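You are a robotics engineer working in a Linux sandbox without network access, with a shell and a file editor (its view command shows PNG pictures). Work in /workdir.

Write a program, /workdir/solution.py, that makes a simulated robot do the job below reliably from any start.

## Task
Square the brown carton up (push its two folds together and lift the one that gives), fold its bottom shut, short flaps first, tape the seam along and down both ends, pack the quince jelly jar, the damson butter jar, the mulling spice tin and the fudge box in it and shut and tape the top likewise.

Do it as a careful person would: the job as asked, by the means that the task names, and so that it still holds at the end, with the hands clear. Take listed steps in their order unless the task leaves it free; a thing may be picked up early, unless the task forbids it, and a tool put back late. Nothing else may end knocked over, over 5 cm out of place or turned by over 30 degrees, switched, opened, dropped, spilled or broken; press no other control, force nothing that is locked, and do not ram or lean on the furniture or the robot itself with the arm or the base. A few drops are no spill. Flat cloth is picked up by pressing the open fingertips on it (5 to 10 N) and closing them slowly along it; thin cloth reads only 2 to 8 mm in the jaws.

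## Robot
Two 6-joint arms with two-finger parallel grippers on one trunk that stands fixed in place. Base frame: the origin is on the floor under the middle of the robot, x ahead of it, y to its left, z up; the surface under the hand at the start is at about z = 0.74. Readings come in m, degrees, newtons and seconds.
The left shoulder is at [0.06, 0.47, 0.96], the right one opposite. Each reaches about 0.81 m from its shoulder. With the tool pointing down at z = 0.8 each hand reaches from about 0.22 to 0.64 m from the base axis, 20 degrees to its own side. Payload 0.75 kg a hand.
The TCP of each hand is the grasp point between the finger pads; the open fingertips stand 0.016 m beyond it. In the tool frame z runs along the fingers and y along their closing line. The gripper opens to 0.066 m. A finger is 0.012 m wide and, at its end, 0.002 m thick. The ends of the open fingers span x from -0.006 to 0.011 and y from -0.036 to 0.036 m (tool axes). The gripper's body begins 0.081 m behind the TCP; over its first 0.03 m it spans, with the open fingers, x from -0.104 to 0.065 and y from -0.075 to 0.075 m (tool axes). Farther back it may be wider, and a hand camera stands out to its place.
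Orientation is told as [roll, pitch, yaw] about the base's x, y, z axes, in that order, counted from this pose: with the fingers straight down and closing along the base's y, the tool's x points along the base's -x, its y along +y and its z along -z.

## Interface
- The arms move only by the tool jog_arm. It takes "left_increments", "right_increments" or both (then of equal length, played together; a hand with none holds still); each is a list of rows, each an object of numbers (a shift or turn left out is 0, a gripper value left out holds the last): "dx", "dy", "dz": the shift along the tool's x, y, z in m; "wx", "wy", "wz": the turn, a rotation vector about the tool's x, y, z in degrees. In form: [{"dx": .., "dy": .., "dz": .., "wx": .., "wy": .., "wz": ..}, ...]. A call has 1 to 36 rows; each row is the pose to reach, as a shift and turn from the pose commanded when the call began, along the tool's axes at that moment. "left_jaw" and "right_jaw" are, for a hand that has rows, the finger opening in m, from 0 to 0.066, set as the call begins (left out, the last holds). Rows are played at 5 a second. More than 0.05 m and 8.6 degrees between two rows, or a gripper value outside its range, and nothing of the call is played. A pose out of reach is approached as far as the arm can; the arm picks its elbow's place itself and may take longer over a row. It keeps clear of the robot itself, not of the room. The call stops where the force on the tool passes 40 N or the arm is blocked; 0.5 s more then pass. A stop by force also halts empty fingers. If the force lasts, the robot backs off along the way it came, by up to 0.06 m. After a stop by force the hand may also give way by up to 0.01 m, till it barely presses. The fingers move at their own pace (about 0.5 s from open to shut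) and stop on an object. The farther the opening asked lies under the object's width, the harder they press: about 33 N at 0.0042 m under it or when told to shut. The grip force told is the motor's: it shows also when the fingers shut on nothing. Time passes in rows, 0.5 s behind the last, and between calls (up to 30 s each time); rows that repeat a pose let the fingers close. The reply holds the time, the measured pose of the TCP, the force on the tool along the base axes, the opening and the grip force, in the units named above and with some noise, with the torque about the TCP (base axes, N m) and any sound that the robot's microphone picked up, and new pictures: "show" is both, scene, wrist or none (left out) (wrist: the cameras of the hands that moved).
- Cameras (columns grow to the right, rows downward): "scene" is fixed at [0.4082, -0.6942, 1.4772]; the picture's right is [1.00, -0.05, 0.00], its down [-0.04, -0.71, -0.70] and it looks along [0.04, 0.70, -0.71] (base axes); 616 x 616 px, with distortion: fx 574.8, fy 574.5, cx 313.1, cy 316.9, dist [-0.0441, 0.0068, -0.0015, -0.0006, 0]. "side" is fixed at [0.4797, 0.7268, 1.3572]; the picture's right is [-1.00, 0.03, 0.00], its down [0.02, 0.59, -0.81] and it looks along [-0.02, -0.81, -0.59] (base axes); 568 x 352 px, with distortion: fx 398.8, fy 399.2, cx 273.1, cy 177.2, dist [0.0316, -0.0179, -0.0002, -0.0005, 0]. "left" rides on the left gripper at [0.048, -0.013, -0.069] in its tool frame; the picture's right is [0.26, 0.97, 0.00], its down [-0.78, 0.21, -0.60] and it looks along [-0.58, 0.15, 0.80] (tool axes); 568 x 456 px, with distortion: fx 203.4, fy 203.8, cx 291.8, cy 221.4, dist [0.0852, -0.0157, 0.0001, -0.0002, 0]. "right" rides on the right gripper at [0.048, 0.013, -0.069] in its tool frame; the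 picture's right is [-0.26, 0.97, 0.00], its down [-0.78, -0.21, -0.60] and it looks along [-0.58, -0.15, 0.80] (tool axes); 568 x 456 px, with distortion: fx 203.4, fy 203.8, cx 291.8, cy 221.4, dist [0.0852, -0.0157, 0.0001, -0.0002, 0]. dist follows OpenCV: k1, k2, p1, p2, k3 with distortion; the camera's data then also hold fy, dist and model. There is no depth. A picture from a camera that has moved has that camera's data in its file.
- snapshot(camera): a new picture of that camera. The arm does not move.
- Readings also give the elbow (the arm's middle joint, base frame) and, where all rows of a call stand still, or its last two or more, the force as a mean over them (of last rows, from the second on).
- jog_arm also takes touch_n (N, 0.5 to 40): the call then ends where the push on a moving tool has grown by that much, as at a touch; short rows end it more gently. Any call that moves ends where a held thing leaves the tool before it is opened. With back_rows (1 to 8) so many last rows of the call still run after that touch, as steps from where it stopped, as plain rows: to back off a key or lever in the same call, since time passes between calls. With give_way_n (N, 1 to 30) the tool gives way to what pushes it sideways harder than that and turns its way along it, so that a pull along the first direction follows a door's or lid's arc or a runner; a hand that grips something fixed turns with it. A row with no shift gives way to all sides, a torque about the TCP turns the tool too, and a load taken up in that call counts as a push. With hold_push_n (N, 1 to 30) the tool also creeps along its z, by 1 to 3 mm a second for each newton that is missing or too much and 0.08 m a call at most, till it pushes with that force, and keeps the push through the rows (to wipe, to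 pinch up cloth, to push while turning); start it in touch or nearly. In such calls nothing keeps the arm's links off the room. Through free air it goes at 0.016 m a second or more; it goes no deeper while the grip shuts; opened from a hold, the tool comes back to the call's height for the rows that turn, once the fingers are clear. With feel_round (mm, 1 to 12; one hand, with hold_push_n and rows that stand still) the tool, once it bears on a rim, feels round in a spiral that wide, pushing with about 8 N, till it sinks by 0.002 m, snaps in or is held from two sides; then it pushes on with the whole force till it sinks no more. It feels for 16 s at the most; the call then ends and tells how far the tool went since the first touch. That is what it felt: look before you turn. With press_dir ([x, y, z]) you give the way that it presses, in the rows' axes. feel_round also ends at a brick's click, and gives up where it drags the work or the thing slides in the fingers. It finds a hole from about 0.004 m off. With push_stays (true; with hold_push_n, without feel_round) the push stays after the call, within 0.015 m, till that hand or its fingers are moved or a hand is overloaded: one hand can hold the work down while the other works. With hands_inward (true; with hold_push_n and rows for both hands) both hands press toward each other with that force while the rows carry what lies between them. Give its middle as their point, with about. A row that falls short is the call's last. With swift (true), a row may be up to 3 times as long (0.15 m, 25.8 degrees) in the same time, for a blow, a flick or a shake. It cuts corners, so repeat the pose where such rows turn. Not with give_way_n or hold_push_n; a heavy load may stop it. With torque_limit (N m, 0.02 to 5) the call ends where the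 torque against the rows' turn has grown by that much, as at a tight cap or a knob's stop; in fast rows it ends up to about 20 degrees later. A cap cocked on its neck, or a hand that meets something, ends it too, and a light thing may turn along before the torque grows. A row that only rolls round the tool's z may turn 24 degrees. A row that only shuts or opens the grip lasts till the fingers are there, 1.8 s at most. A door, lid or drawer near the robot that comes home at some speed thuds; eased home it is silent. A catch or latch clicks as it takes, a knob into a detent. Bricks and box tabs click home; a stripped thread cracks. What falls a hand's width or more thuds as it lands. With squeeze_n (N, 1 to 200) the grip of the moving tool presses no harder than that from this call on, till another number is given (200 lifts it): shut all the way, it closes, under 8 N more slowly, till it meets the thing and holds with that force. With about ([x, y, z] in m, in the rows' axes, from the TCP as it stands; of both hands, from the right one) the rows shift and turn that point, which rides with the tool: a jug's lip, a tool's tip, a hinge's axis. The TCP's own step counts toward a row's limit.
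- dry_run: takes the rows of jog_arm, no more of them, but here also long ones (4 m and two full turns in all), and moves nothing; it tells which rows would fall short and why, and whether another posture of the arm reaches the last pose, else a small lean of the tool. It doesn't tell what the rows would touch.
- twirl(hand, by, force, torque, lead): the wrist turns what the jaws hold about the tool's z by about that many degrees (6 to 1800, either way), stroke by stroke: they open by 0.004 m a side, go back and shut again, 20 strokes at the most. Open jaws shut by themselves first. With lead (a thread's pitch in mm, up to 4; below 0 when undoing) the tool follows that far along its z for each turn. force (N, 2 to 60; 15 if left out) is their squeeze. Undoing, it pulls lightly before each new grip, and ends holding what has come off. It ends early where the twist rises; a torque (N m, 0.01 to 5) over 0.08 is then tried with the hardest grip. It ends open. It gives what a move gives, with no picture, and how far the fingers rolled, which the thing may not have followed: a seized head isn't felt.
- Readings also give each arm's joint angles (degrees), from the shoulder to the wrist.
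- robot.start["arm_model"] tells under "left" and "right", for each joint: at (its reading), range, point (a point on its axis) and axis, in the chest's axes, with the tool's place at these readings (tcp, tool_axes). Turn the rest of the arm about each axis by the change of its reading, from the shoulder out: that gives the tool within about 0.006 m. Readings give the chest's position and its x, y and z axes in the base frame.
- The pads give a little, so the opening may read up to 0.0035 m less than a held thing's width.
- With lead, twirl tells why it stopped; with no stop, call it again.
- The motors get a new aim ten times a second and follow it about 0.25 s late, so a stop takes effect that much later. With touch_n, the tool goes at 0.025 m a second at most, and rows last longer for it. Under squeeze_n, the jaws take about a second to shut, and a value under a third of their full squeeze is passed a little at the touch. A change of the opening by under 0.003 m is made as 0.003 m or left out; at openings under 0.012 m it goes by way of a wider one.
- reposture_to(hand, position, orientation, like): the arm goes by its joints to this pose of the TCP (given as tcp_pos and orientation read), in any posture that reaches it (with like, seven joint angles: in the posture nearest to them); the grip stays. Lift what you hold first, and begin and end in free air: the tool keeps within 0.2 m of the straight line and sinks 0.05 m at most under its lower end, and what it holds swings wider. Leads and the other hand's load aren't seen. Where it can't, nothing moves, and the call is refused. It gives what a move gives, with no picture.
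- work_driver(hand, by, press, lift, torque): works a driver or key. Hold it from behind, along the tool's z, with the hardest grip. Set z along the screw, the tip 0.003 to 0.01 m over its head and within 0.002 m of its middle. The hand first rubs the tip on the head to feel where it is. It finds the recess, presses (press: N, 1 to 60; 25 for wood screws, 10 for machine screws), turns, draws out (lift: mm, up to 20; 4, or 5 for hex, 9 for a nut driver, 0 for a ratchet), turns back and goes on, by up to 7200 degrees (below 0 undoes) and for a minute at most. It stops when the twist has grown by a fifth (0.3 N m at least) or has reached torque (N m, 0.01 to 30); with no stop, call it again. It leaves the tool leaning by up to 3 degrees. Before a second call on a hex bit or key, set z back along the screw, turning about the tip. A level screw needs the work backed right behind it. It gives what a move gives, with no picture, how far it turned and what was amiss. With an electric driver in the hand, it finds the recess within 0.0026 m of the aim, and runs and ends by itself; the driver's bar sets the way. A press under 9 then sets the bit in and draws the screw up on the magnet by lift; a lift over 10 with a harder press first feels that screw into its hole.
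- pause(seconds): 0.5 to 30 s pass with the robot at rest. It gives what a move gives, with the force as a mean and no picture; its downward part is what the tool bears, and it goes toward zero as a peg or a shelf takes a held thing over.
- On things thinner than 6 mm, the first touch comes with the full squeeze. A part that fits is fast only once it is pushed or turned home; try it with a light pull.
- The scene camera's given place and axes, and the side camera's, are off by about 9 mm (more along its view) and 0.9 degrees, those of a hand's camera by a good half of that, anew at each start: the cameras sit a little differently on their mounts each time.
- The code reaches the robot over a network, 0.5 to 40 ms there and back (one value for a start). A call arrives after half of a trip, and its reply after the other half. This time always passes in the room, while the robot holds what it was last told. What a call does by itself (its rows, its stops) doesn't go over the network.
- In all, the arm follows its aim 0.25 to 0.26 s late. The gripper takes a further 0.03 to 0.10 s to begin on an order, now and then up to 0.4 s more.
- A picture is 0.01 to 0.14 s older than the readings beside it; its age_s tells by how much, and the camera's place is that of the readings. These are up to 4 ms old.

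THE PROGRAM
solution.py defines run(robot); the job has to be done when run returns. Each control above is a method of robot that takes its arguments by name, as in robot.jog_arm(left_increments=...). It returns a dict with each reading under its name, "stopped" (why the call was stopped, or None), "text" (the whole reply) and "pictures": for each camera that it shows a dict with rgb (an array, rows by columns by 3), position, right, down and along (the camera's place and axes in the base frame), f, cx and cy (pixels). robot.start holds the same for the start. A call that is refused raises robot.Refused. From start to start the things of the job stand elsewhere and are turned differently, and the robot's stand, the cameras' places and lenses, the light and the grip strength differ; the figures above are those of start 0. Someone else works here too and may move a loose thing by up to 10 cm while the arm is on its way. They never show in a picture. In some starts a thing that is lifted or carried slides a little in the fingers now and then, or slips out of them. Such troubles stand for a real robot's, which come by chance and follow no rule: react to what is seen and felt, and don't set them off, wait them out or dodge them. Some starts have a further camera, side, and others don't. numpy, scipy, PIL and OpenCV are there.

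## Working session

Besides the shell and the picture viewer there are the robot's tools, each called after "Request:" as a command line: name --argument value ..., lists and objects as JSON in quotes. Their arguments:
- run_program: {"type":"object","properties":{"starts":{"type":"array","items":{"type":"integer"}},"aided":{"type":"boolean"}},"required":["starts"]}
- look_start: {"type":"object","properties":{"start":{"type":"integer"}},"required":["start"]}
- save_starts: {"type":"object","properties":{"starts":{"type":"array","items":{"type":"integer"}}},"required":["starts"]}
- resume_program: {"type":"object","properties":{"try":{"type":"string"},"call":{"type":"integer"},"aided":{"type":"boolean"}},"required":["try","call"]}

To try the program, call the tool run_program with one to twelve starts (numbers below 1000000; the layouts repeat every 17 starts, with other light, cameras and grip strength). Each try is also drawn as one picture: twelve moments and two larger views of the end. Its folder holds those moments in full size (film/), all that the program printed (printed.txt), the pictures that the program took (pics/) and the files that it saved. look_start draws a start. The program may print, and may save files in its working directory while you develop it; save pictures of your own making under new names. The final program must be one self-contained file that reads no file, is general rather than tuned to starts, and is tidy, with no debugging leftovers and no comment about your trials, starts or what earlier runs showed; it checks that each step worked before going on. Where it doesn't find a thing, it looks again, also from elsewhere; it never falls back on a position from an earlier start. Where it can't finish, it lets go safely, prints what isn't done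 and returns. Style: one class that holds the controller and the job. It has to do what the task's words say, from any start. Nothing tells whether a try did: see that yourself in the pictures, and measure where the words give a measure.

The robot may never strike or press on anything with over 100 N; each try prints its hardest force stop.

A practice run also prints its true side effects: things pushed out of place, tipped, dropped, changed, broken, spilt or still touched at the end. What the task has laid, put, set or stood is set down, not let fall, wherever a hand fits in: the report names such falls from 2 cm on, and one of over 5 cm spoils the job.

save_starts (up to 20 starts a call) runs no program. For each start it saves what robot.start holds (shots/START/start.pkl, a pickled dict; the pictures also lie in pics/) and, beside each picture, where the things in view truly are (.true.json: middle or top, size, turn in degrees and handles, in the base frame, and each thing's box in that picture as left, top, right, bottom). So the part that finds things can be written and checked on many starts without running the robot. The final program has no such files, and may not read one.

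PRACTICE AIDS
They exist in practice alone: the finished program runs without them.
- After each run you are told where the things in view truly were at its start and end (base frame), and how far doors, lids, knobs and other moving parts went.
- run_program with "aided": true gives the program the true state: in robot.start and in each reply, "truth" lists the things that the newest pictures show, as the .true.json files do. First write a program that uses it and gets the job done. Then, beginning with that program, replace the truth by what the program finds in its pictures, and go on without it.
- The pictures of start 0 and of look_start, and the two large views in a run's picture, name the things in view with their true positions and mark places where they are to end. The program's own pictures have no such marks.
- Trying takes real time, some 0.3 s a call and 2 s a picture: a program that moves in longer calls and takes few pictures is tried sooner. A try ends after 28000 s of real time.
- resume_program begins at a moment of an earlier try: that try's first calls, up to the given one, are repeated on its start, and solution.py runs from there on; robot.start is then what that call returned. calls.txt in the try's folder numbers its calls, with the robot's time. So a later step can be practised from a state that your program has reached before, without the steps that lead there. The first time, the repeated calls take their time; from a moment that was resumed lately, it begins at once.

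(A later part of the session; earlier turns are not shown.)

```bash
cd /workdir; cat src/c_sight.py
```

```text
    # ---------------------------------------------------------------- seeing

    def init_sight(self):
        self.cameras = [name for name in CAMERAS if name in self.robot.start['pictures']]
        self.state, self.doubt = np.zeros(STATE_SIZE), first_doubt()
        self.rng = np.random.default_rng(0)
        self.centre, self.turn, self.skew, self.rim, self.flaps = None, 0.0, 3.3 - 90, None, np.zeros(4)
        self.flap_doubt = np.ones(4)
        self.goods, self.gun, self.gun_seat = {}, None, GUN_SEAT

    def view_of(self, name, picture):
        view = {**prepare(picture), 'name': name}
        if name in HANDS:
            view.update(joints=self.read_joints(name), tool=self.read_pose(name))
        return view

    def shoot(self, *names):
        return [self.view_of(name, self.call('snapshot', camera=name)['pictures'][name])
                for name in names if name in self.cameras]

    def camera(self, view, state=None):
        """Where a view's camera truly is."""
        name, state = view['name'], self.state if state is None else state
        error, (place, axes) = state[MOUNT[name]] + state[WOBBLE[name]], view['camera']
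        camera = place + axes @ error[:3], axes @ from_rotvec(error[3:])
        return corrected(name, view['joints'], state[JOINTS[name]], camera) if name in HANDS else camera

    def believe(self, state, doubt):
        """Takes over a new estimate; the hands' goals stay where the hands are."""
        for hand in HANDS:
            change = state[JOINTS[hand]] - self.state[JOINTS[hand]]
            self.goal[hand] = corrected(hand, self.joints[hand], change, self.goal[hand])
            self.joints[hand] = self.joints[hand] + change
        self.state, self.doubt = state, doubt

    def calibrate_mount(self, views):
        """Finds how a hand's camera sits from the tips of its open fingers, which stay dark in all its views."""
        view, bright = views[0], np.max([view['rgb'].max(axis=2) for view in views], axis=0)
        part, (point, axes) = MOUNT[view['name']], view['tool']
        tips = point + (np.array([[0.0096, 0.0332, -0.001], [0.0096, 0.047, -0.031], [-0.004, 0.0322, -0.001]])
                        * np.array([[[1, 1, 1]], [[1, -1, 1]]])) @ axes.T

        def pixels(error):
            place, axes = view['camera']
            return project(view, (place + axes @ error[:3], axes @ from_rotvec(error[3:])), tips)[0]

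        corners, contrasts = zip(*[find_corner(bright, finger) for finger in pixels(np.zeros(6))])
        error, prior = np.zeros(6), self.doubt[part, part]
        for _ in range(3):
            miss = (corners - pixels(error)[:, 0]).ravel()
            gain = np.array([(pixels(error + nudge) - pixels(error))[:, 0].ravel() / 1e-4
                             for nudge in 1e-4 * np.eye(6)]).T
            weight = prior @ gain.T @ np.linalg.inv(gain @ prior @ gain.T + 0.8 ** 2 * np.eye(4))
            error = weight @ (miss + gain @ error)
        if min(contrasts) > 50 and np.abs(miss).max() < 2.2:
            self.state[part], self.doubt[part, part] = error, prior - weight @ gain @ prior

    def plates(self, state):
        """The carton's walls and flaps in the base frame."""
        shear, axes = state[SHEAR], rot_z(state[TURN]) @ rot_x(state[TIP_A]) @ rot_y(state[TIP_B])
        if self.rim is None:
            middle = vec(HALF_WIDE * sin(shear), HALF_WIDE * cos(shear), WALL / 2)
            plates = carton_plates(shear, np.zeros(4), np.zeros(4)) + middle
            return vec(state[X], state[Y], TABLE + 0.002 + state[LIFT]) + plates[..., [2, 0, 1]] @ axes.T
        plates = carton_plates(shear, state[FLAPS], np.full(4, 90.0 if self.rim == RIM_UPRIGHT else 0.0))
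        if self.rim == RIM_UPRIGHT:
            plates[2::3, :, 2] += 0.04  # a false floor, as the goods hide the inside that high
        return vec(state[X], state[Y], self.rim + state[LIFT]) + plates @ axes.T

    def telling_pieces(self, state):
        """Which edge pieces show in pictures: not the floor's, and not those of a shut seam."""
        telling = np.ones((4, 3, len(OUTLINE)), bool)
        telling[:, 2] = self.rim != RIM_UPRIGHT
        telling[state[FLAPS] > 80, 1, 10:17] = False
        return telling.ravel()

    def measure(self, views, state, root, wide):
        """The carton's visible edge pieces: their shifts per standard deviation, edge odds, noise and views."""
        plates, nudges = self.plates(state), np.sqrt(np.sum(root ** 2, axis=1)) * 0.01 + 1e-9
        middles = edge_pieces(plates)[:, :2].mean(axis=1)
        moved = {k: edge_pieces(self.plates(state + nudges * (np.arange(STATE_SIZE) == k)))[:, :2].mean(axis=1)
                 for k in range(11)}
        found = []
        for view in views:
            camera, name = self.camera(view, state), view['name']
            pieces = edge_pieces(plates, camera[0])
            pixels, depth, seen = pieces_in_view(view, camera, pieces, plates, 50 if wide else 0)
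            seen &= self.telling_pieces(state)
            if seen.sum() < 4:
                continue
            here, shifts = project(view, camera, middles[seen])[0], np.zeros((STATE_SIZE, seen.sum(), 2))
            for k, points in moved.items():
                shifts[k] = (project(view, camera, points[seen])[0] - here) / nudges[k]
            for k in [*np.r_[MOUNT[name]], *(np.r_[JOINTS[name]] if name in HANDS else ())]:
                nudged = self.camera(view, state + nudges * (np.arange(STATE_SIZE) == k))
                shifts[k] = (project(view, nudged, middles[seen])[0] - here) / nudges[k]
            shifts[WOBBLE[name]] = shifts[MOUNT[name]]
            found.append((view, pixels[seen], np.einsum('kmc,kz->mcz', shifts, root), depth[seen]))
        if not found:
            return None
        spread = max(np.median(np.linalg.norm(shifts, axis=(1, 2))) for _, _, shifts, _ in found)
        parts = []
        for view, pixels, shifts, depth in found:
            across, odds = edge_odds(view, pixels, int(np.clip(2.5 * spread, 24, 90)) if wide else 24)
            noise = 1.6 * np.hypot(1.2, 0.0015 * view['focal'][0] / depth)
            parts.append((np.einsum('mc,mcz->mz', across, shifts), odds, noise,
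                          np.full(len(depth), CAMERAS.index(view['name']))))
        return [np.concatenate(column) for column in zip(*parts)]

    def scan_flaps(self, views, state):
        """The angle at which each upper flap's outline fits best."""
        angles, plates, spread, found = np.arange(-75, 121, 3.0), self.plates(state), self.flap_doubt, []
        trials = np.array([self.plates(np.r_[state[:7], np.full(4, angle), state[11:]])[1::3] for angle in angles])
        for side in range(4):
            near = np.abs(angles - self.flaps[side]) < 4 * spread[side] + 3
            scores = -((angles[near] - self.flaps[side]) / spread[side]) ** 2
            for view in views:
                camera = self.camera(view, state)
                pieces = edge_pieces(trials[near, side], camera[0])
                pixels, _, seen = pieces_in_view(view, camera, pieces, np.delete(plates, 1 + 3 * side, axis=0), 0)
                piece = np.arange(len(seen)) % len(OUTLINE)
                seen &= piece >= 7
                if seen.any():
                    odds = gaussian_filter1d(edge_odds(view, pixels[seen], 14)[1], 2.2, axis=1)[:, 14]
                    taped = (np.repeat(angles[near], len(OUTLINE)) > 80) & (piece >= 10) & (piece < 17)
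                    odds = np.where(taped[seen], np.maximum(odds, 1.3), odds)
                    scores += 0.7 * np.bincount(np.flatnonzero(seen) // len(OUTLINE), np.log(odds), len(scores))
            found.append(angles[near][np.argmax(scores)])
        return np.array(found)

    def fit_carton(self, views, state, doubt):
        """Fits the carton's edges in the views: the new state and covariance, and how well each camera agrees."""
        values, ways = np.linalg.eigh(doubt)
        root = (ways * np.sqrt(np.maximum(values, 0)))[:, values > 1e-12]
        z = np.zeros(root.shape[1])
        for stage, width in enumerate((1, 0.35, 0, 0)):
            if stage == 2 and self.flap_doubt.max() > 4:
                now = state + root @ z
                state = np.r_[state[:7], state[FLAPS] + self.scan_flaps(views, now) - now[FLAPS], state[11:]]
            measured = self.measure(views, state + root @ z, root, width == 1)
            if measured is None:
                return state, doubt, np.zeros(len(CAMERAS))
            gain, odds, noise, cameras = measured
            step = width * best_shift(width * gain, odds, self.rng) if width else 0 * z
            for blur in (2.5, 2.0, 1.6):
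                targets, sure = nearest_edges(odds, gain @ step, blur)
                weighted = gain.T * sure / noise ** 2
                information = np.eye(len(z)) + weighted @ gain
                step = np.linalg.solve(information, weighted @ targets - z)
            z = z + step
        agreement = np.log(pick(gaussian_filter1d(odds, 1.6, axis=1), gain @ step))
        doubt = root @ np.linalg.solve(information, root.T)
        return state + root @ z, doubt, np.bincount(cameras, agreement, len(CAMERAS))

    def expectation(self, spread, still=False):
        """The state and covariance before a look; spread is that of the carton's place, turn and shear."""
        state, doubt = self.state.copy(), self.doubt.copy()
        state[:11] = *self.centre, self.turn, self.skew, 0, 0, 0, *self.flaps
        fresh = np.zeros(STATE_SIZE)
        fresh[:11] = spread[0], spread[0], spread[1], spread[2], 0.0012, 0.5, 0.5, *np.minimum(self.flap_doubt, 14)
        for name in CAMERAS:
            state[WOBBLE[name]] = 0
            fresh[WOBBLE[name]] = np.repeat((0.001, 0.3) if name in HANDS else (0.0006, 0.04), 3)
        kept = (fresh == 0) | (still & (np.arange(STATE_SIZE) < 4))
        return state, doubt * np.outer(kept, kept) + np.diag(fresh ** 2)

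    def fit_one_by_one(self, views, state, doubt):
        """Fits the fixed cameras' views first and then each hand's, leaving out those that do not agree."""
        total, fixed = np.zeros(len(CAMERAS)), [view for view in views if view['name'] not in HANDS]
        for group in [fixed] + [[view] for view in views if view['name'] in HANDS]:
            *fitted, agreement = self.fit_carton(group, state, doubt)
            total += agreement
            if agreement.sum() > 18:
                state, doubt = fitted
        return state, doubt, total

    def expect(self, side, angle, doubt):
        self.flaps[side], self.flap_doubt[side] = angle, doubt

    def see_carton(self, shift=0.012, turn=5, shear=2.5, views=None, still=False, search=False):
        """Finds the carton near where it is expected, and learns the cameras' and the arms' errors from it."""
        def attempt(fit, widen, centre):
            state, doubt = self.expectation(widen * vec(shift, turn, shear), still and widen == 1)
            return *fit(views, np.r_[centre, state[2:]], doubt), fit

        views, fits, methods = views or self.shoot(*CAMERAS), [], (self.fit_carton, self.fit_one_by_one)
        trials = [(fit, widen, self.centre) for widen in (1, 2.5) for fit in methods]
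        trials += [(methods[1], 2.5, self.centre + 0.07 * vec(cos(angle), sin(angle)))
                   for angle in range(30, 360, 60) if search]
        enough = 70 if self.rim or not search else 75 * len(views) if self.arms_known(views) else np.inf
        for trial in trials:
            fits.append(attempt(*trial))
            state, doubt, agreement, fit = max(fits, key=lambda fitted: fitted[2].sum())
            if agreement.sum() > enough and agreement.min() > -8 and (len(fits) > 1 or self.arms_known(views)):
                break
        if np.linalg.norm(state[:2] - self.centre) > 2.5 * shift or enough == np.inf:
            centred = attempt(fit, 2.5, state[:2])
            if centred[2].sum() > 0.9 * agreement.sum():
                state, doubt, agreement, _ = centred
        if agreement.sum() < 35:
            return False
        self.believe(state, doubt)
        self.centre, self.turn, self.skew, self.flaps = state[:2].copy(), state[TURN], state[SHEAR], state[FLAPS].copy()
        return True

    def arms_known(self, views):
        return all(np.trace(self.doubt[JOINTS[view['name']], JOINTS[view['name']]]) < 3 for view in views)

    def look_twice(self, see, name):
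        """Where a thing is not seen, the hands that are clear of the work step up and back, and look again."""
        if see():
            return
        clear = {hand: goal for hand, goal in self.goal.items() if goal[0][2] > (self.rim or TABLE) + 0.05}
        if clear:
            self.move(**{hand: (point + vec(-0.02, 0, 0.04), axes) for hand, (point, axes) in clear.items()})
        found = see()
        if clear:
            self.move(**clear)
        if not found:
            raise RuntimeError(f'the {name} is not to be seen')

    def find_carton(self, **spread):
        self.look_twice(lambda: self.see_carton(search=True, **spread), 'carton')

    def locate(self, views, name, near, reach, yaws, cell):
        """The few places within reach of `near` where a thing's top fits the views best, as (score, place, yaw)."""
        size = int(max(np.linalg.norm(outline, axis=1).max() for _, outline, _ in SHAPES[name]) / cell + 0.008 / cell)
        half, fields = round(reach / cell), []
        for height, _, colour in SHAPES[name]:
            total, weight = 0, 0.05
            for view in views:
                rgb, known = plan_view(view, self.camera(view), vec(*near, height), (half + size) * cell, cell)
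                known = known[..., None] * (1 if view['name'] in HANDS else 0.3)
                edges = edge_field(np.log(cv2.GaussianBlur(rgb, (0, 0), 0.8) + 14), 0.04 * cell / 0.001)
                total, weight = total + np.dstack([tints(rgb, view['wood'])[colour], edges]) * known, weight + known
            fields.append(np.float32(total / weight))
        scores = np.mean([[cv2.matchTemplate(field, template(outline @ rot_z(yaw)[:2, :2].T, size, cell), cv2.TM_CCORR)
                           for yaw in yaws] for field, (_, outline, _) in zip(fields, SHAPES[name])], axis=0)
        places, found = near + cell * np.mgrid[-half:half + 1, -half:half + 1].T, []
        for _ in range(5):
            best = np.unravel_index(np.argmax(scores), scores.shape)
            found.append((scores[best], places[best[1:]], yaws[best[0]]))
            scores[:, np.linalg.norm(places - places[best[1:]], axis=2) < 0.03] = 0
        return found

    def refine(self, views, name, place, yaw):
        """The best fit close to a place, in the hands' views alone."""
        yaws = yaw + np.arange(-7.5, 8, 1.5) if name in YAWS else [0.0]
        return self.locate([view for view in views if view['name'] in HANDS], name, place, 0.012, yaws, 0.001)[0]

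    def match_goods(self, views, names, near, reach):
        """Finds the goods together, as each takes a place of its own."""
        def worth(choice):
            gaps = pdist(np.array([place for _, place, _ in choice]))
            stayed = [name in self.goods and np.linalg.norm(place - self.goods[name][0]) < 0.015
                      for name, (_, place, _) in zip(names, choice)]
            odd_gaps = 9 * np.sum(gaps < 0.045) + 0.15 * np.sum(gaps > 0.17)
            return sum(score for score, _, _ in choice) + 0.25 * sum(stayed) - odd_gaps

        options = [self.locate(views, name, near, reach, YAWS.get(name, [0.0]), 0.002) for name in names]
        return dict(zip(names, max(product(*options), key=worth)))

    def see_goods(self, views):
        views = views + self.shoot('left', 'scene', 'side')
        found = self.match_goods(views, list(GOODS), self.flat(0.03, 0.39, 0)[:2], 0.24)
        self.goods = {name: (place, yaw) for name, (score, place, yaw) in found.items() if score > 0.5}
        return len(self.goods) == len(GOODS)

    def see_good(self, name):
        """Finds the thing that the left hand is over."""
        views = self.shoot('left', 'scene', 'side')
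        middle = np.mean([place for place, _ in self.goods.values()], axis=0)
        found = self.match_goods(views, list(self.goods), middle, 0.18)
        self.goods.update({other: (place, yaw) for other, (score, place, yaw) in found.items() if score > 0.9})
        score, place, yaw = self.refine(views, name, *found[name][1:])
        if score > 0.8:
            self.goods[name] = place, yaw
        return score > 0.8

    def see_packed(self, name, a, b):
        """Whether the left hand sees the thing's top at its place in the carton."""
        found = self.locate(self.shoot('left'), name, self.at(a, b, 0)[:2], 0.026, YAWS.get(name, [0.0]), 0.002)
        return found[0][0] > 0.7

    def see_gun(self, near, reach):
        views = self.shoot('right', 'scene')
        _, place, yaw = self.locate(views, 'tape gun', near, reach, YAWS['tape gun'], 0.003)[0]
        score, place, yaw = self.refine(views, 'tape gun', place, yaw)
        if score > 0.7:
            self.gun = vec(*place, GUN_MIDDLE_HEIGHT), yaw
        return score > 0.7

    def see_gun_in_hand(self):
        """Finds how the gun sits in the jaws, from its red parts and its roll's rims in the hand's own picture."""
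        view, spread = self.shoot('right')[0], vec(0.004, 0.001, 0.002, 1.2, 2.5, 2.5)
        rgb, camera, (point, axes) = view['rgb'][:230], self.camera(view), self.pose('right')
        red = tints(rgb, view['wood'])['red'] * above(0.28, warmth(rgb)[0], 0.12) - 0.5 * above(rgb.max(axis=2), 25, 20)
        edges = edge_field(np.log(cv2.GaussianBlur(rgb, (0, 0), 1.2) + 14), 0.03) * view['maps'][:230, :, 4:]
        edges = cv2.GaussianBlur(np.float32(edges), (0, 0), 2)

        def cost(z):
            middle, gun = gun_in_hand(GUN_SEAT + z * spread)
            *parts, rims = (project(view, camera, point + (middle + part @ gun.T) @ axes.T)[0] for part in GUN_PARTS)
            mask = np.zeros(red.shape, np.uint8)
            for pixels in parts:
                cv2.fillConvexPoly(mask, cv2.convexHull(np.int32(16 * pixels)), 1, cv2.LINE_8, 4)
            found = cv2.remap(edges, np.float32(rims[:, 1:] + rims[:, :-1]) / 2, None, cv2.INTER_LINEAR) @ (1, -1j)
            across = 1j * unit(np.diff(rims, axis=1)) @ (1, 1j)
            return np.sum(np.log(1 + z ** 2)) - np.sum(red[mask > 0]) / 60 - np.sum(found * across ** 2).real

        def search(start, size):
            simplex = start + np.r_[np.zeros((1, 6)), size * np.eye(6)]
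            return minimize(cost, start, method='Nelder-Mead',
                            options={'initial_simplex': simplex, 'maxfev': 600, 'xatol': 0.02, 'fatol': 0.05})

        starts = ((vec(0, 0, 1, 0, 5, 1), 1.5), (np.zeros(6), -3), ((self.gun_seat - GUN_SEAT) / spread, 1))
        best = min((search(*start) for start in starts), key=lambda result: result.fun)
        if best.fun > -40:
            raise RuntimeError('the tape gun is not seen in the jaws')
        self.gun_seat = GUN_SEAT + best.x * spread
```

```bash
cd /workdir; sed -n 1,420p src/d_job.py
```

```text
    # ---------------------------------------------------------------- places on the carton

    def flat(self, along, across, height):
        """A point by the lying carton: along its tube and to the left of the panel that lies on the table."""
        return vec(*self.centre, 0) + rot_z(self.turn) @ vec(along, across, height)

    @property
    def opening(self):
        """The angle by which the lying carton's side walls have risen."""
        return 90 + self.skew if self.skew > -80 else 2

    def at(self, a, b, h):
        return vec(*self.centre, self.rim) + rot_z(self.turn) @ vec(a, b, h)

    def on_flap(self, side, angle, radius, along=0.0):
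        """A point on the outside of a flap that is folded in by the angle."""
        hinge, drop = (0.108, 0.004) if side in (FAR, NEAR) else (0.0735, 0.0)
        return self.at(*rot_z(90 * side) @ vec(hinge - radius * sin(angle) + 0.002 * cos(angle), along,
                                               radius * cos(angle) + 0.002 * sin(angle) - drop))

    def lookout(self, hand):
        """A pose clear of the work from which the hand's camera sees the standing carton."""
        side = 1 if hand == 'left' else -1
        axes = aim(-55 * side, 42)
        return vec(*self.centre, self.rim) - 0.27 * axes[:, 2], axes

    # ---------------------------------------------------------------- the job

    def retry(self, action, recover, tries=3):
        """Runs an action; after trouble it recovers and begins again."""
        for _ in range(tries - 1):
            try:
                return action()
            except RuntimeError as trouble:
                print('Trying again, as', trouble)
                recover()
        return action()

    def back_off(self, hand):
        """Takes a hand straight up from the work; it opens first unless it holds something."""
        if not self.held[hand]:
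            self.grip(hand, OPEN, squeeze_n=200)
        pose = self.pose(hand)
        self.move(**{hand: raised(pose, np.clip(0.96 - pose[0][2], 0.02, 0.14))})

    def survey(self):
        first = [self.view_of(name, self.robot.start['pictures'][name]) for name in self.cameras]
        self.move(left=(vec(0.34, 0.14, 1.04), aim(0, 14)), right=(vec(0.34, -0.4, 1.04), aim(0, 14)), swing=True)
        for hand in HANDS:
            self.repose(hand, self.goal[hand])
        second = self.shoot(*CAMERAS)
        for hand in HANDS:
            self.calibrate_mount([view for view in first + second if view['name'] == hand])
        self.centre = vec(0.42, -0.14)
        if not (self.see_carton(0.015, 4, 0.5, first, search=True)
                and self.see_carton(0.004, 1, 0.5, second, still=True)):
            self.find_carton(shift=0.02, shear=0.5)
        self.move(left=(self.flat(-0.06, 0.32, 1.02), aim(0, 18)), right=(self.flat(-0.02, -0.38, 1.02), aim(0, 20)))
        self.look_twice(lambda: self.see_goods([view for view in first + second if view['name'] != 'right']), 'goods')
        self.look_twice(lambda: self.see_gun(self.flat(0.05, -0.39, 0)[:2], 0.2), 'tape gun')
        ahead = self.centre[0]
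        self.bottom_place = vec(max(0.36, ahead - 0.085), -0.108), -22
        self.turning_x = max(0.335, ahead - 0.1)
        self.top_place = vec(max(0.385, ahead - 0.08), -0.13), -31

    def room_to_goods(self):
        return min((place - self.centre) @ rot_z(self.turn)[:2, 1] for place, _ in self.goods.values()) - 0.113

    def centre_carton(self):
        """Drags the flat carton to where both hands have room beside it."""
        least = 0.15 + 0.263 - (self.centre - self.gun[0][:2]) @ rot_z(self.turn)[:2, 1]
        most = self.room_to_goods() - 0.2
        way = vec(np.clip(0.42 - self.centre[0], -0.05, 0.02),
                  np.clip(-0.14 - self.centre[1], least, most) if least < most else (least + most) / 2, 0)
        if np.linalg.norm(way) < 0.015:
            return
        point, axes = self.flat(0, -0.075, TABLE + 0.012), aim(self.turn + 90, 15)
        self.move(right=(point + vec(0, 0, 0.08), axes), right_jaw=OPEN, swing=True)
        self.move(right=(point + vec(0, 0, 0.014), axes))
        self.feel({'right': vec(0, 0, -0.004)}, 10)
        pressed = self.goal['right'][0] - vec(0, 0, 0.003)
        self.move(right=[(pressed, axes), (pressed + 1.1 * way + 0.008 * unit(way), axes)], step=0.01)
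        self.move(right=(self.goal['right'][0] + vec(0, -0.1, 0.2), axes))
        self.centre = self.centre + way[:2]
        self.find_carton(shear=0.5)

    def square_up(self):
        self.centre_carton()
        crease_heights = (0.0015, 0.001), (0.0003, 0.002), (0.003, 0.0), (0.001, -0.001), (0.002, 0.003)
        for attempt, heights in enumerate(crease_heights):
            if self.push_folds(*heights):
                self.raise_walls()
            self.move(left=raised(self.goal['left'], 0.1), right=raised(self.goal['right'], 0.1))
            self.move(left=(self.flat(-0.06, 0.15, 1.04), aim(self.turn - 60, 30)), swing=True,
                      right=(self.flat(-0.1, -0.22, 1.04), aim(self.turn + 50, 30)))
            self.find_carton(shift=0.015, shear=8)
            if self.opening > (55 if attempt < 2 else 40):
                return
        raise RuntimeError('the carton does not open')

    def push_folds(self, left_height, right_height):
        """Pokes both folds at the height of their creases and lifts the right one; tells whether it gave."""
        _, inward, up = rot_z(self.turn).T
        left_axes, right_axes = aim(self.turn - 85, 35, -90), aim(self.turn + 90, 29)

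        def beside(height):
            right_fold = -0.131 - 2 * HALF_WIDE * cos(self.opening)
            return {'left': (self.flat(-0.025, 0.126, TABLE + height), left_axes),
                    'right': (self.flat(-0.025, right_fold, TABLE + height + 0.005), right_axes)}

        self.move(**beside(0.08), left_jaw=0.0, right_jaw=0.0, swing=True)
        self.find_carton(shift=0.004, turn=1.5, shear=0.5 if self.opening < 8 else 2)
        self.move(**beside(0.016))
        if not self.feel({hand: -0.004 * up for hand in HANDS}, 14):
            raise RuntimeError('the table is not where it was seen')
        left, right = (self.pose(hand)[0] for hand in HANDS)
        right = right + right_height * up + max(0, 2 * HALF_WIDE * sin(self.opening) - 0.01) * up
        self.move(left=(left + left_height * up, left_axes), right=(right, right_axes))
        self.move(left=(left + left_height * up - 0.018 * inward, left_axes),
                  right=(right + 0.012 * inward, right_axes), step=0.01)
        for _ in range(12):
            self.move(right=(self.goal['right'][0] + 0.006 * inward, right_axes))
            press = -self.lag('right') @ inward
            slid = (self.pose('right')[0] - right) @ inward > 0.03 + press
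            force = np.linalg.norm(self.reading['right_wrist_force'])
            if slid or press > (0.022 if self.opening < 8 else 0.005) or force > 30:
                break
        if slid:
            self.move(right=(self.goal['right'][0] - 0.03 * inward, right_axes))
            return False
        if self.opening >= 8:
            return True
        start, span = self.goal['right'][0], np.linalg.norm(self.pose('left')[0] - self.pose('right')[0])
        arc = [(start + 0.35 * (sin(angle) * up + (1 - cos(angle)) * inward), right_axes) for angle in sweep(0, 12, 1)]
        self.move(right=arc)
        if np.linalg.norm(self.pose('left')[0] - self.pose('right')[0]) < span - 0.007:
            return True
        self.move(right=arc[::-2] + [(start - 0.04 * inward, right_axes)])
        self.move(left=(left + 0.005 * up, left_axes))
        return False

    def raise_walls(self):
        """Swings the right fold over the left hand's fingertips, bending the creases past square."""
        turn, along, (_, inward, up) = self.turn, rot_z(self.turn)[:2, 0], rot_z(self.turn).T
        stop, fold = self.goal['left'][0], self.pose('right')[0] - 0.006 * self.pose('right')[1][:, 0]
        start = np.degrees(np.arcsin((fold[2] - self.pose('left')[0][2]) / (2 * HALF_WIDE)))
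        hinge = fold + 0.152 * (cos(start) * inward - sin(start) * up)
        away = np.clip(0.24 - self.room_to_goods(), 0, 0.07)

        def shift(angle):
            return -away * np.clip((angle - 70) / 12, 0, 1) * inward

        def right_pose(angle):
            """The fingers lean over the rising fold and cover it like a roof, so that it cannot ride up."""
            axes = aim(turn + 90, np.interp(angle, (30, 50, 78, 105, 125), (29, 22, -14, -14, 8)))
            radius = np.interp(angle, (30, 50, 72, 88), (0.144, 0.147, 0.147, 0.15))
            depth = np.interp(angle, (72, 88), (0, 0.01))
            corner = hinge + shift(angle) + radius * (sin(angle) * up - cos(angle) * inward)
            return corner + axes @ vec(0.006 + 0.3 * depth, 0, depth), axes

        def left_pose(angle):
            height = np.interp(angle, (30, 60, 75, 90, 105, 135), (0, 0.003, 0.02, 0.045, 0.05, 0.045))
            out = np.interp(angle, (30, 60), (0, 0.005)) - height * cos(angle) / sin(angle)
            return (stop + shift(angle) + height * up + out * inward,
                    aim(turn - 85, np.interp(angle, (75, 100), (35, 62)), np.interp(angle, (70, 86), (-90, 0))))

        for angles in (sweep(start, 70, 4)[1:], sweep(70, 86, 1.05)[1:], sweep(86, 116, 3.5)[1:]):
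            self.move(right=[right_pose(angle) for angle in angles], left=[left_pose(angle) for angle in angles])
        for angle in (121, 125, 129, 133, 137):
            self.move(right=right_pose(angle), left=left_pose(angle))
            if self.lag('right') @ (up - inward) > 0.009:
                break
        angles = sweep(angle - 10, 60)
        back = [(right_pose(angle)[0] + shift(90) - shift(angle), right_pose(125)[1]) for angle in angles]
        self.move(right=back + [(back[-1][0] - 0.04 * inward, back[-1][1])],
                  left=[left_pose(max(angle, 110)) for angle in angles])
        self.centre = (hinge + shift(90) + HALF_LONG * inward)[:2] + (self.centre - hinge[:2]) @ along * along
        self.skew = -25

    def on_roof(self, along, tilt, height):
        """The right hand's pose with the fingers round the lying tube's upper wall."""
        return (self.flat(along, -2 * HALF_WIDE * cos(self.opening) + 0.01,
                          TABLE + 0.005 + 2 * HALF_WIDE * sin(self.opening) + height), aim(self.turn, tilt, -90))

    def lift_tube(self):
        self.move(right=self.on_roof(-0.15, 50, 0.1), right_jaw=OPEN, swing=True)
        self.find_carton(shift=0.004, turn=1.5, shear=2)
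        self.move(right=[self.on_roof(-0.145, 56, 0.012), self.on_roof(-0.1, 60, 0.012)], step=0.02)
        self.centre[0] = max(self.centre[0], 0.375)
        self.move(right=[self.on_roof(-0.06, 70, 0.012), self.on_roof(-0.033, 85, 0.008)], step=0.016)
        self.take('right', 'carton', 0.001, 0.008)
        self.move(right=raised(self.goal['right'], 0.98 - self.goal['right'][0][2]))

    def leave_tube(self):
        """Draws the open fingers out of the lying tube and looks for it again."""
        self.release('right', OPEN)
        height = max(0.012, self.pose('right')[0][2] - self.on_roof(0, 0, 0)[0][2])
        self.move(right=[self.on_roof(-0.1, 60, height), self.on_roof(-0.145, 56, height),
                         self.on_roof(-0.15, 50, 0.12)])
        self.find_carton(shift=0.02, turn=8, shear=8)

    def stand_up(self):
        """Pinches the upper wall, stands the tube bottom up and shears it square."""
        self.retry(self.lift_tube, self.leave_tube)
        pitched = self.turn + 90
        self.centre, self.turn = self.bottom_place
        self.rim = RIM_UPSIDE_DOWN

        def hanging(azimuth, height):
            return self.at(0, 0, height) + rot_z(azimuth) @ vec(0, -HALF_WIDE, 0), aim(azimuth, 0)

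        self.move(right=[(vec(0.45, -0.17, 0.99), aim(pitched, 0)), hanging(pitched + 25, 0.05),
                         hanging(180 + self.turn, 0.028)],
                  left=[(self.at(-0.2, 0.14, 0.15), aim(self.turn - 15, 35)),
                        (self.at(-0.22, -0.01, 0.13), aim(self.turn, 50))], swing=True)
        self.move(right=hanging(180 + self.turn, -0.003), step=0.006, squeeze_n=6)
        self.feel({'right': vec(0, 0, -0.005)}, 10)
        self.move(right=raised(self.pose('right'), -0.004), squeeze_n=200)
        self.skew = -self.skew
        self.centre = self.at(-HALF_WIDE * sin(self.skew), HALF_WIDE * (1 - cos(self.skew)), 0)[:2]
        self.find_carton(shear=7)
        self.shear_square()
        self.release('right', 0.05)
        axes = aim(180 + self.turn, 0)
        self.move(right=[(self.at(0, 0.07, 0.04), lean(self.turn + 90, 8, axes)),
                         (self.at(0, 0.06, 0.1), lean(self.turn + 90, 18, axes)),
                         (self.at(0.02, 0, 0.14), lean(self.turn + 90, 15, aim(self.turn + 130, 0)))])

    def shear_square(self):
        """Pushes the near flap's end while the right hand holds the left wall, a little past square."""
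        for depth in (-0.092, -0.078):
            axes = aim(self.turn, 50)
            self.centre = self.at(HALF_WIDE * sin(self.skew), HALF_WIDE * (cos(self.skew) - 1), 0)[:2]
            self.move(left=[(self.at(-0.2, -0.035, 0.07), axes), (self.at(-0.19, -0.035, 0.015), axes),
                            (self.at(-0.15, -0.035, 0.015), axes)], left_jaw=0.0)
            self.move(left=(self.at(depth, -0.035, 0.015), axes), step=0.012)
            self.move(left=(self.at(-0.135, -0.035, 0.015), axes), step=0.006)
            self.move(left=[(self.at(-0.16, -0.035, 0.015), axes), (self.at(-0.19, -0.02, 0.08), axes)], left_jaw=0.04)
            self.skew = 5
            self.expect(NEAR, 0, 5)
            self.find_carton(shift=0.008, shear=6)
            if self.skew < 9:
                return

    def shut_flaps(self):
        self.retry(self.trap_short_flaps, self.free_short_flaps)
        self.fold_right_flap()
        self.hold_seam()

    def trap_short_flaps(self):
        """Folds the short flaps and then the left one far enough to keep them down."""
        self.find_carton(shift=0.008, shear=5)
        self.fold_short_flaps()
        for first, last in ((self.meet_left_flap(), 40), (46, 72)):
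            self.move(left=[self.on_left_flap(angle) for angle in sweep(first, last, 6)])
            if np.linalg.norm(self.lag('left')) > (0.018 if last == 40 else 0.03):
                raise RuntimeError('a short flap is in the way')
        for side, angle, doubt in ((FAR, 80, 10), (NEAR, 80, 10), (LEFT, 64, 8)):
            self.expect(side, angle, doubt)

    def free_short_flaps(self):
        """Turns the left flap back out of the short flaps' way, and takes both hands off."""
        if self.held['left']:
            self.move(left=[self.pinch(angle) for angle in sweep(20, -25, 8)])
            self.release('left', 0.04)
            self.move(left=[self.pinch(-15, 0.06), self.pinch(-10, 0.085, 0.03)])
        self.move(**self.both(lambda hand: raised(self.pose(hand), 0.11 if hand == 'right' else 0.05)))
        for side, angle in ((FAR, 45), (NEAR, 45), (LEFT, -5)):
            self.expect(side, angle, 20)

    def fold_short_flaps(self):
        """Folds the far flap, which braces the tube, then the near one; the right hand's fingers end on both."""
        upright, left_axes = aim(self.turn, 0, -90), aim(self.turn, 50)

        def far(angle):
            """The sloping back of a finger bears on the flap's edge, which hardly pushes the carton."""
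            axes = aim(self.turn, np.interp(angle, (65, 104), (40, 0)), -90)
            depth = np.interp(angle, (0, 55, 65), (0.035, 0.022, 0))
            edge = self.on_flap(FAR, angle, np.interp(angle, (55, 65), (FLAP, 0.052)))
            return edge + axes @ vec(0, -0.036 - 0.466 * depth, depth), axes

        def near(angle):
            return self.on_flap(NEAR, angle, np.interp(angle, (60, 100), (0.054, 0.045))), left_axes

        start = min(self.flaps[FAR], 40) - 12
        self.move(right=raised(far(start), 0.04), right_jaw=OPEN,
                  left=(self.at(-0.19, 0.03, 0.06), left_axes), left_jaw=0.04, swing=True)
        self.find_carton(shift=0.004, turn=2)
        self.move(right=[far(angle) for angle in sweep(start, 104, 7)] + [(self.at(0.0785, 0, -0.021), upright)],
                  left=(self.at(-0.135, 0, -0.01), left_axes), step=0.02)
        self.move(left=[near(angle) for angle in sweep(min(self.flaps[NEAR], 40) - 20, 103)], step=0.02)
        self.move(right=[(self.at(*place), upright) for place in ((0.086, 0, 0), (0.086, 0, 0.07))])
        self.expect(FAR, 50, 12)
        self.expect(NEAR, 100, 6)
        self.see_carton(shear=4)
        upright = aim(self.turn, 0, -90)
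        self.move(right=(self.at(0.04, -0.012, 0.062), upright))
        way_down = (0.019, -0.015, 0.034), (0.005, -0.02, 0.005), (0.002, -0.028, -0.025)
        self.move(right=[(self.at(*place), upright) for place in way_down], step=0.012)
        self.move(left=(self.at(-0.17, 0, 0.06), left_axes))
        self.expect(FAR, 100, 8)

    def pinch(self, angle, back=0.0, height=0.0):
        """The left hand's pose on the near end of the left flap."""
        return (self.on_flap(LEFT, angle, 0.054, 0.08 + back) + vec(0, 0, height),
                from_rotvec(rot_z(self.turn)[:, 0] * angle) @ aim(self.turn, 80))

    def push(self, hand, angle):
        """A hand's pose on the outside of the long flap on its side; it comes from below one that hangs out."""
        side = 1 if hand == 'left' else -1
        axes = aim(-80, 70) if hand == 'left' else aim(max(self.turn + 90, 68), 55)
        if angle < -30:
            b, h = (np.interp(angle, (-60, -30), ends) for ends in ((0.17, 0.105), (0, 0.03)))
            return self.at(-0.04, side * b, h), axes
        radius = np.interp(angle, (-30, 30, 90), (0.05, 0.056, 0.046))
        return self.on_flap(LEFT if side > 0 else RIGHT, angle, radius, 0.05 if side > 0 else -0.04), axes

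    def on_left_flap(self, angle):
        return self.pinch(angle, 0, -0.005) if self.held['left'] else self.push('left', angle)

    def meet_left_flap(self):
        """The empty carton's flap is pinched, as a push would shove the carton away; gives the angle to go on from."""
        if self.rim == RIM_UPRIGHT:
            start = max(self.flaps[LEFT] - 30, -60)
            self.move(left=[(self.at(-0.12, 0.16, 0.11), aim(-60, 45)), raised(self.push('left', start), 0.08)],
                      left_jaw=0.02, swing=True)
            self.see_carton(0.005, 2)
            return start
        self.move(left=self.pinch(self.flaps[LEFT], 0.085, 0.01), left_jaw=0.05, swing=True)
        self.see_carton(0.008, 4)
        self.move(left=[self.pinch(self.flaps[LEFT], 0.06), self.pinch(self.flaps[LEFT])])
        self.take('left', 'left flap', 0.001, 0.008)
        return self.flaps[LEFT]

    def fold_right_flap(self):
        """Pushes it over while the left hand holds the left one, and then holds it near the far end."""
        start = max(self.flaps[RIGHT] - 30, -60)
        point, axes = self.push('right', start)
        self.move(right=(self.at(0.0, -0.035, 0.11), lean(self.turn + 90, 15, aim(self.turn, 0, -90))))
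        self.move(right=[(self.at(-0.02, -0.15, 0.11), aim(max(self.turn + 90, 72), 35)),
                         (point + rot_z(self.turn) @ vec(0, -0.02, 0), axes)])
        self.see_carton(0.008, 4)
        self.move(right=[self.push('right', angle) for angle in sweep(start, 95)])
        self.move(right=[(self.at(0.045, -0.032, h), axes) for h in (-0.004, -0.012)], right_jaw=0.03)

    def hold_seam(self):
        """Presses both long flaps down with the left hand's open fingers, one on each."""
        axes = aim(self.turn, 50)

        def push(angle):
            finger = self.on_flap(LEFT, angle, np.interp(angle, (50, 90), (0.055, 0.04)), 0.02)
            return finger - rot_z(self.turn) @ vec(0, 0.034, 0), axes

        if self.held['left']:
            self.held['left'] = None
            self.move(left=self.pinch(55), left_jaw=0.014, hold=1)
            self.move(left=[self.pinch(45, 0.07), self.pinch(30, 0.09, 0.05)])
        else:
            self.move(left=[self.push('left', 40), raised(self.push('left', 0), 0.06)])
        self.move(left=(self.at(-0.13, 0.03, 0.11), axes), left_jaw=OPEN, swing=True)
        for side, angle, doubt in ((FAR, 92, 3), (NEAR, 92, 3), (LEFT, 30, 15), (RIGHT, 90, 3)):
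            self.expect(side, angle, doubt)
        self.see_carton(0.008, 4)
        start = self.flaps[LEFT] - 15
        self.move(left=[raised(push(start), 0.04)] + [push(angle) for angle in sweep(start, 90)]
                  + [(self.at(-0.02, 0, -0.035), axes)], step=0.02)
        self.move(right=(self.at(0.05, -0.07, 0.07), self.goal['right'][1]))
        self.move(right=self.lookout('right'), swing=True)
        self.check_shut()

    def check_shut(self):
        """Looks for a long flap that stands open, and then measures the shut carton."""
        views = self.shoot(*CAMERAS)
        self.flaps[:], self.flap_doubt[:] = 91, (1, 25, 1, 25)
        self.see_carton(0.008, 4, 2, views, search=True)
        if min(self.flaps[LEFT], self.flaps[RIGHT]) < 60:
            raise RuntimeError('a long flap stands open')
        self.flaps[:], self.flap_doubt[:] = 91, 1

    # ---------------------------------------------------------------- taping

    def gun_grip(self, droop, height=0.0):
        """The right hand's pose on the gun at its resting place, the handle lifted so that the head droops."""
        middle, yaw = self.gun
        head = vec(0.15, 0, -0.025)
        point = middle + rot_z(yaw) @ (head + rot_y(droop) @ (GUN_GRIP - head))
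        return point + vec(0, 0, height - TCP_TO_TIP), aim(yaw, 0, 180)

    def gun_pose(self, a, h, tilt, b=0.0):
        """The right hand's pose for the roller's middle at a, b, h, the handle tilted toward the near end."""
        gun = rot_z(self.turn) @ rot_y(-tilt) @ np.array([[0, 1, 0], [0, 0, -1], [-1, 0, 0]])
        middle, seated = gun_in_hand(self.gun_seat)
        axes = gun @ seated.T
        return self.at(a, b, h) - gun @ GUN_ROLLER - axes @ middle, axes

    def roller(self):
        """The roller's a, b and h."""
        (point, axes), (middle, seated) = self.pose('right'), gun_in_hand(self.gun_seat)
        return (point + axes @ (middle + seated @ GUN_ROLLER) - self.at(0, 0, 0)) @ rot_z(self.turn)

    def find_gun(self):
        self.look_twice(lambda: self.see_gun(self.gun[0][:2], 0.13), 'tape gun')

    def over_gun(self):
        point, axes = self.gun_grip(0, 0.16)
        return point + rot_z(self.gun[1]) @ vec(0.025, 0, 0), lean(self.gun[1], 8, axes)

    def suit_gun_to_wrist(self):
        """The wrist has a dead sector; there the jaws turn the gun by a few degrees as they shut."""
        middle, yaw = self.gun
        grip = middle + rot_z(yaw) @ GUN_GRIP
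        toward = np.degrees(np.arctan2(grip[1] - SHOULDER['right'][1], grip[0] - SHOULDER['right'][0]))
        if abs(yaw - toward) < 10:
            yaw = toward + (10 if yaw - toward > -3 else -10)
        self.gun = grip - rot_z(yaw) @ GUN_GRIP, yaw

    def take_gun(self):
        self.suit_gun_to_wrist()
        self.move(right=self.over_gun(), right_jaw=OPEN, swing=True)
```

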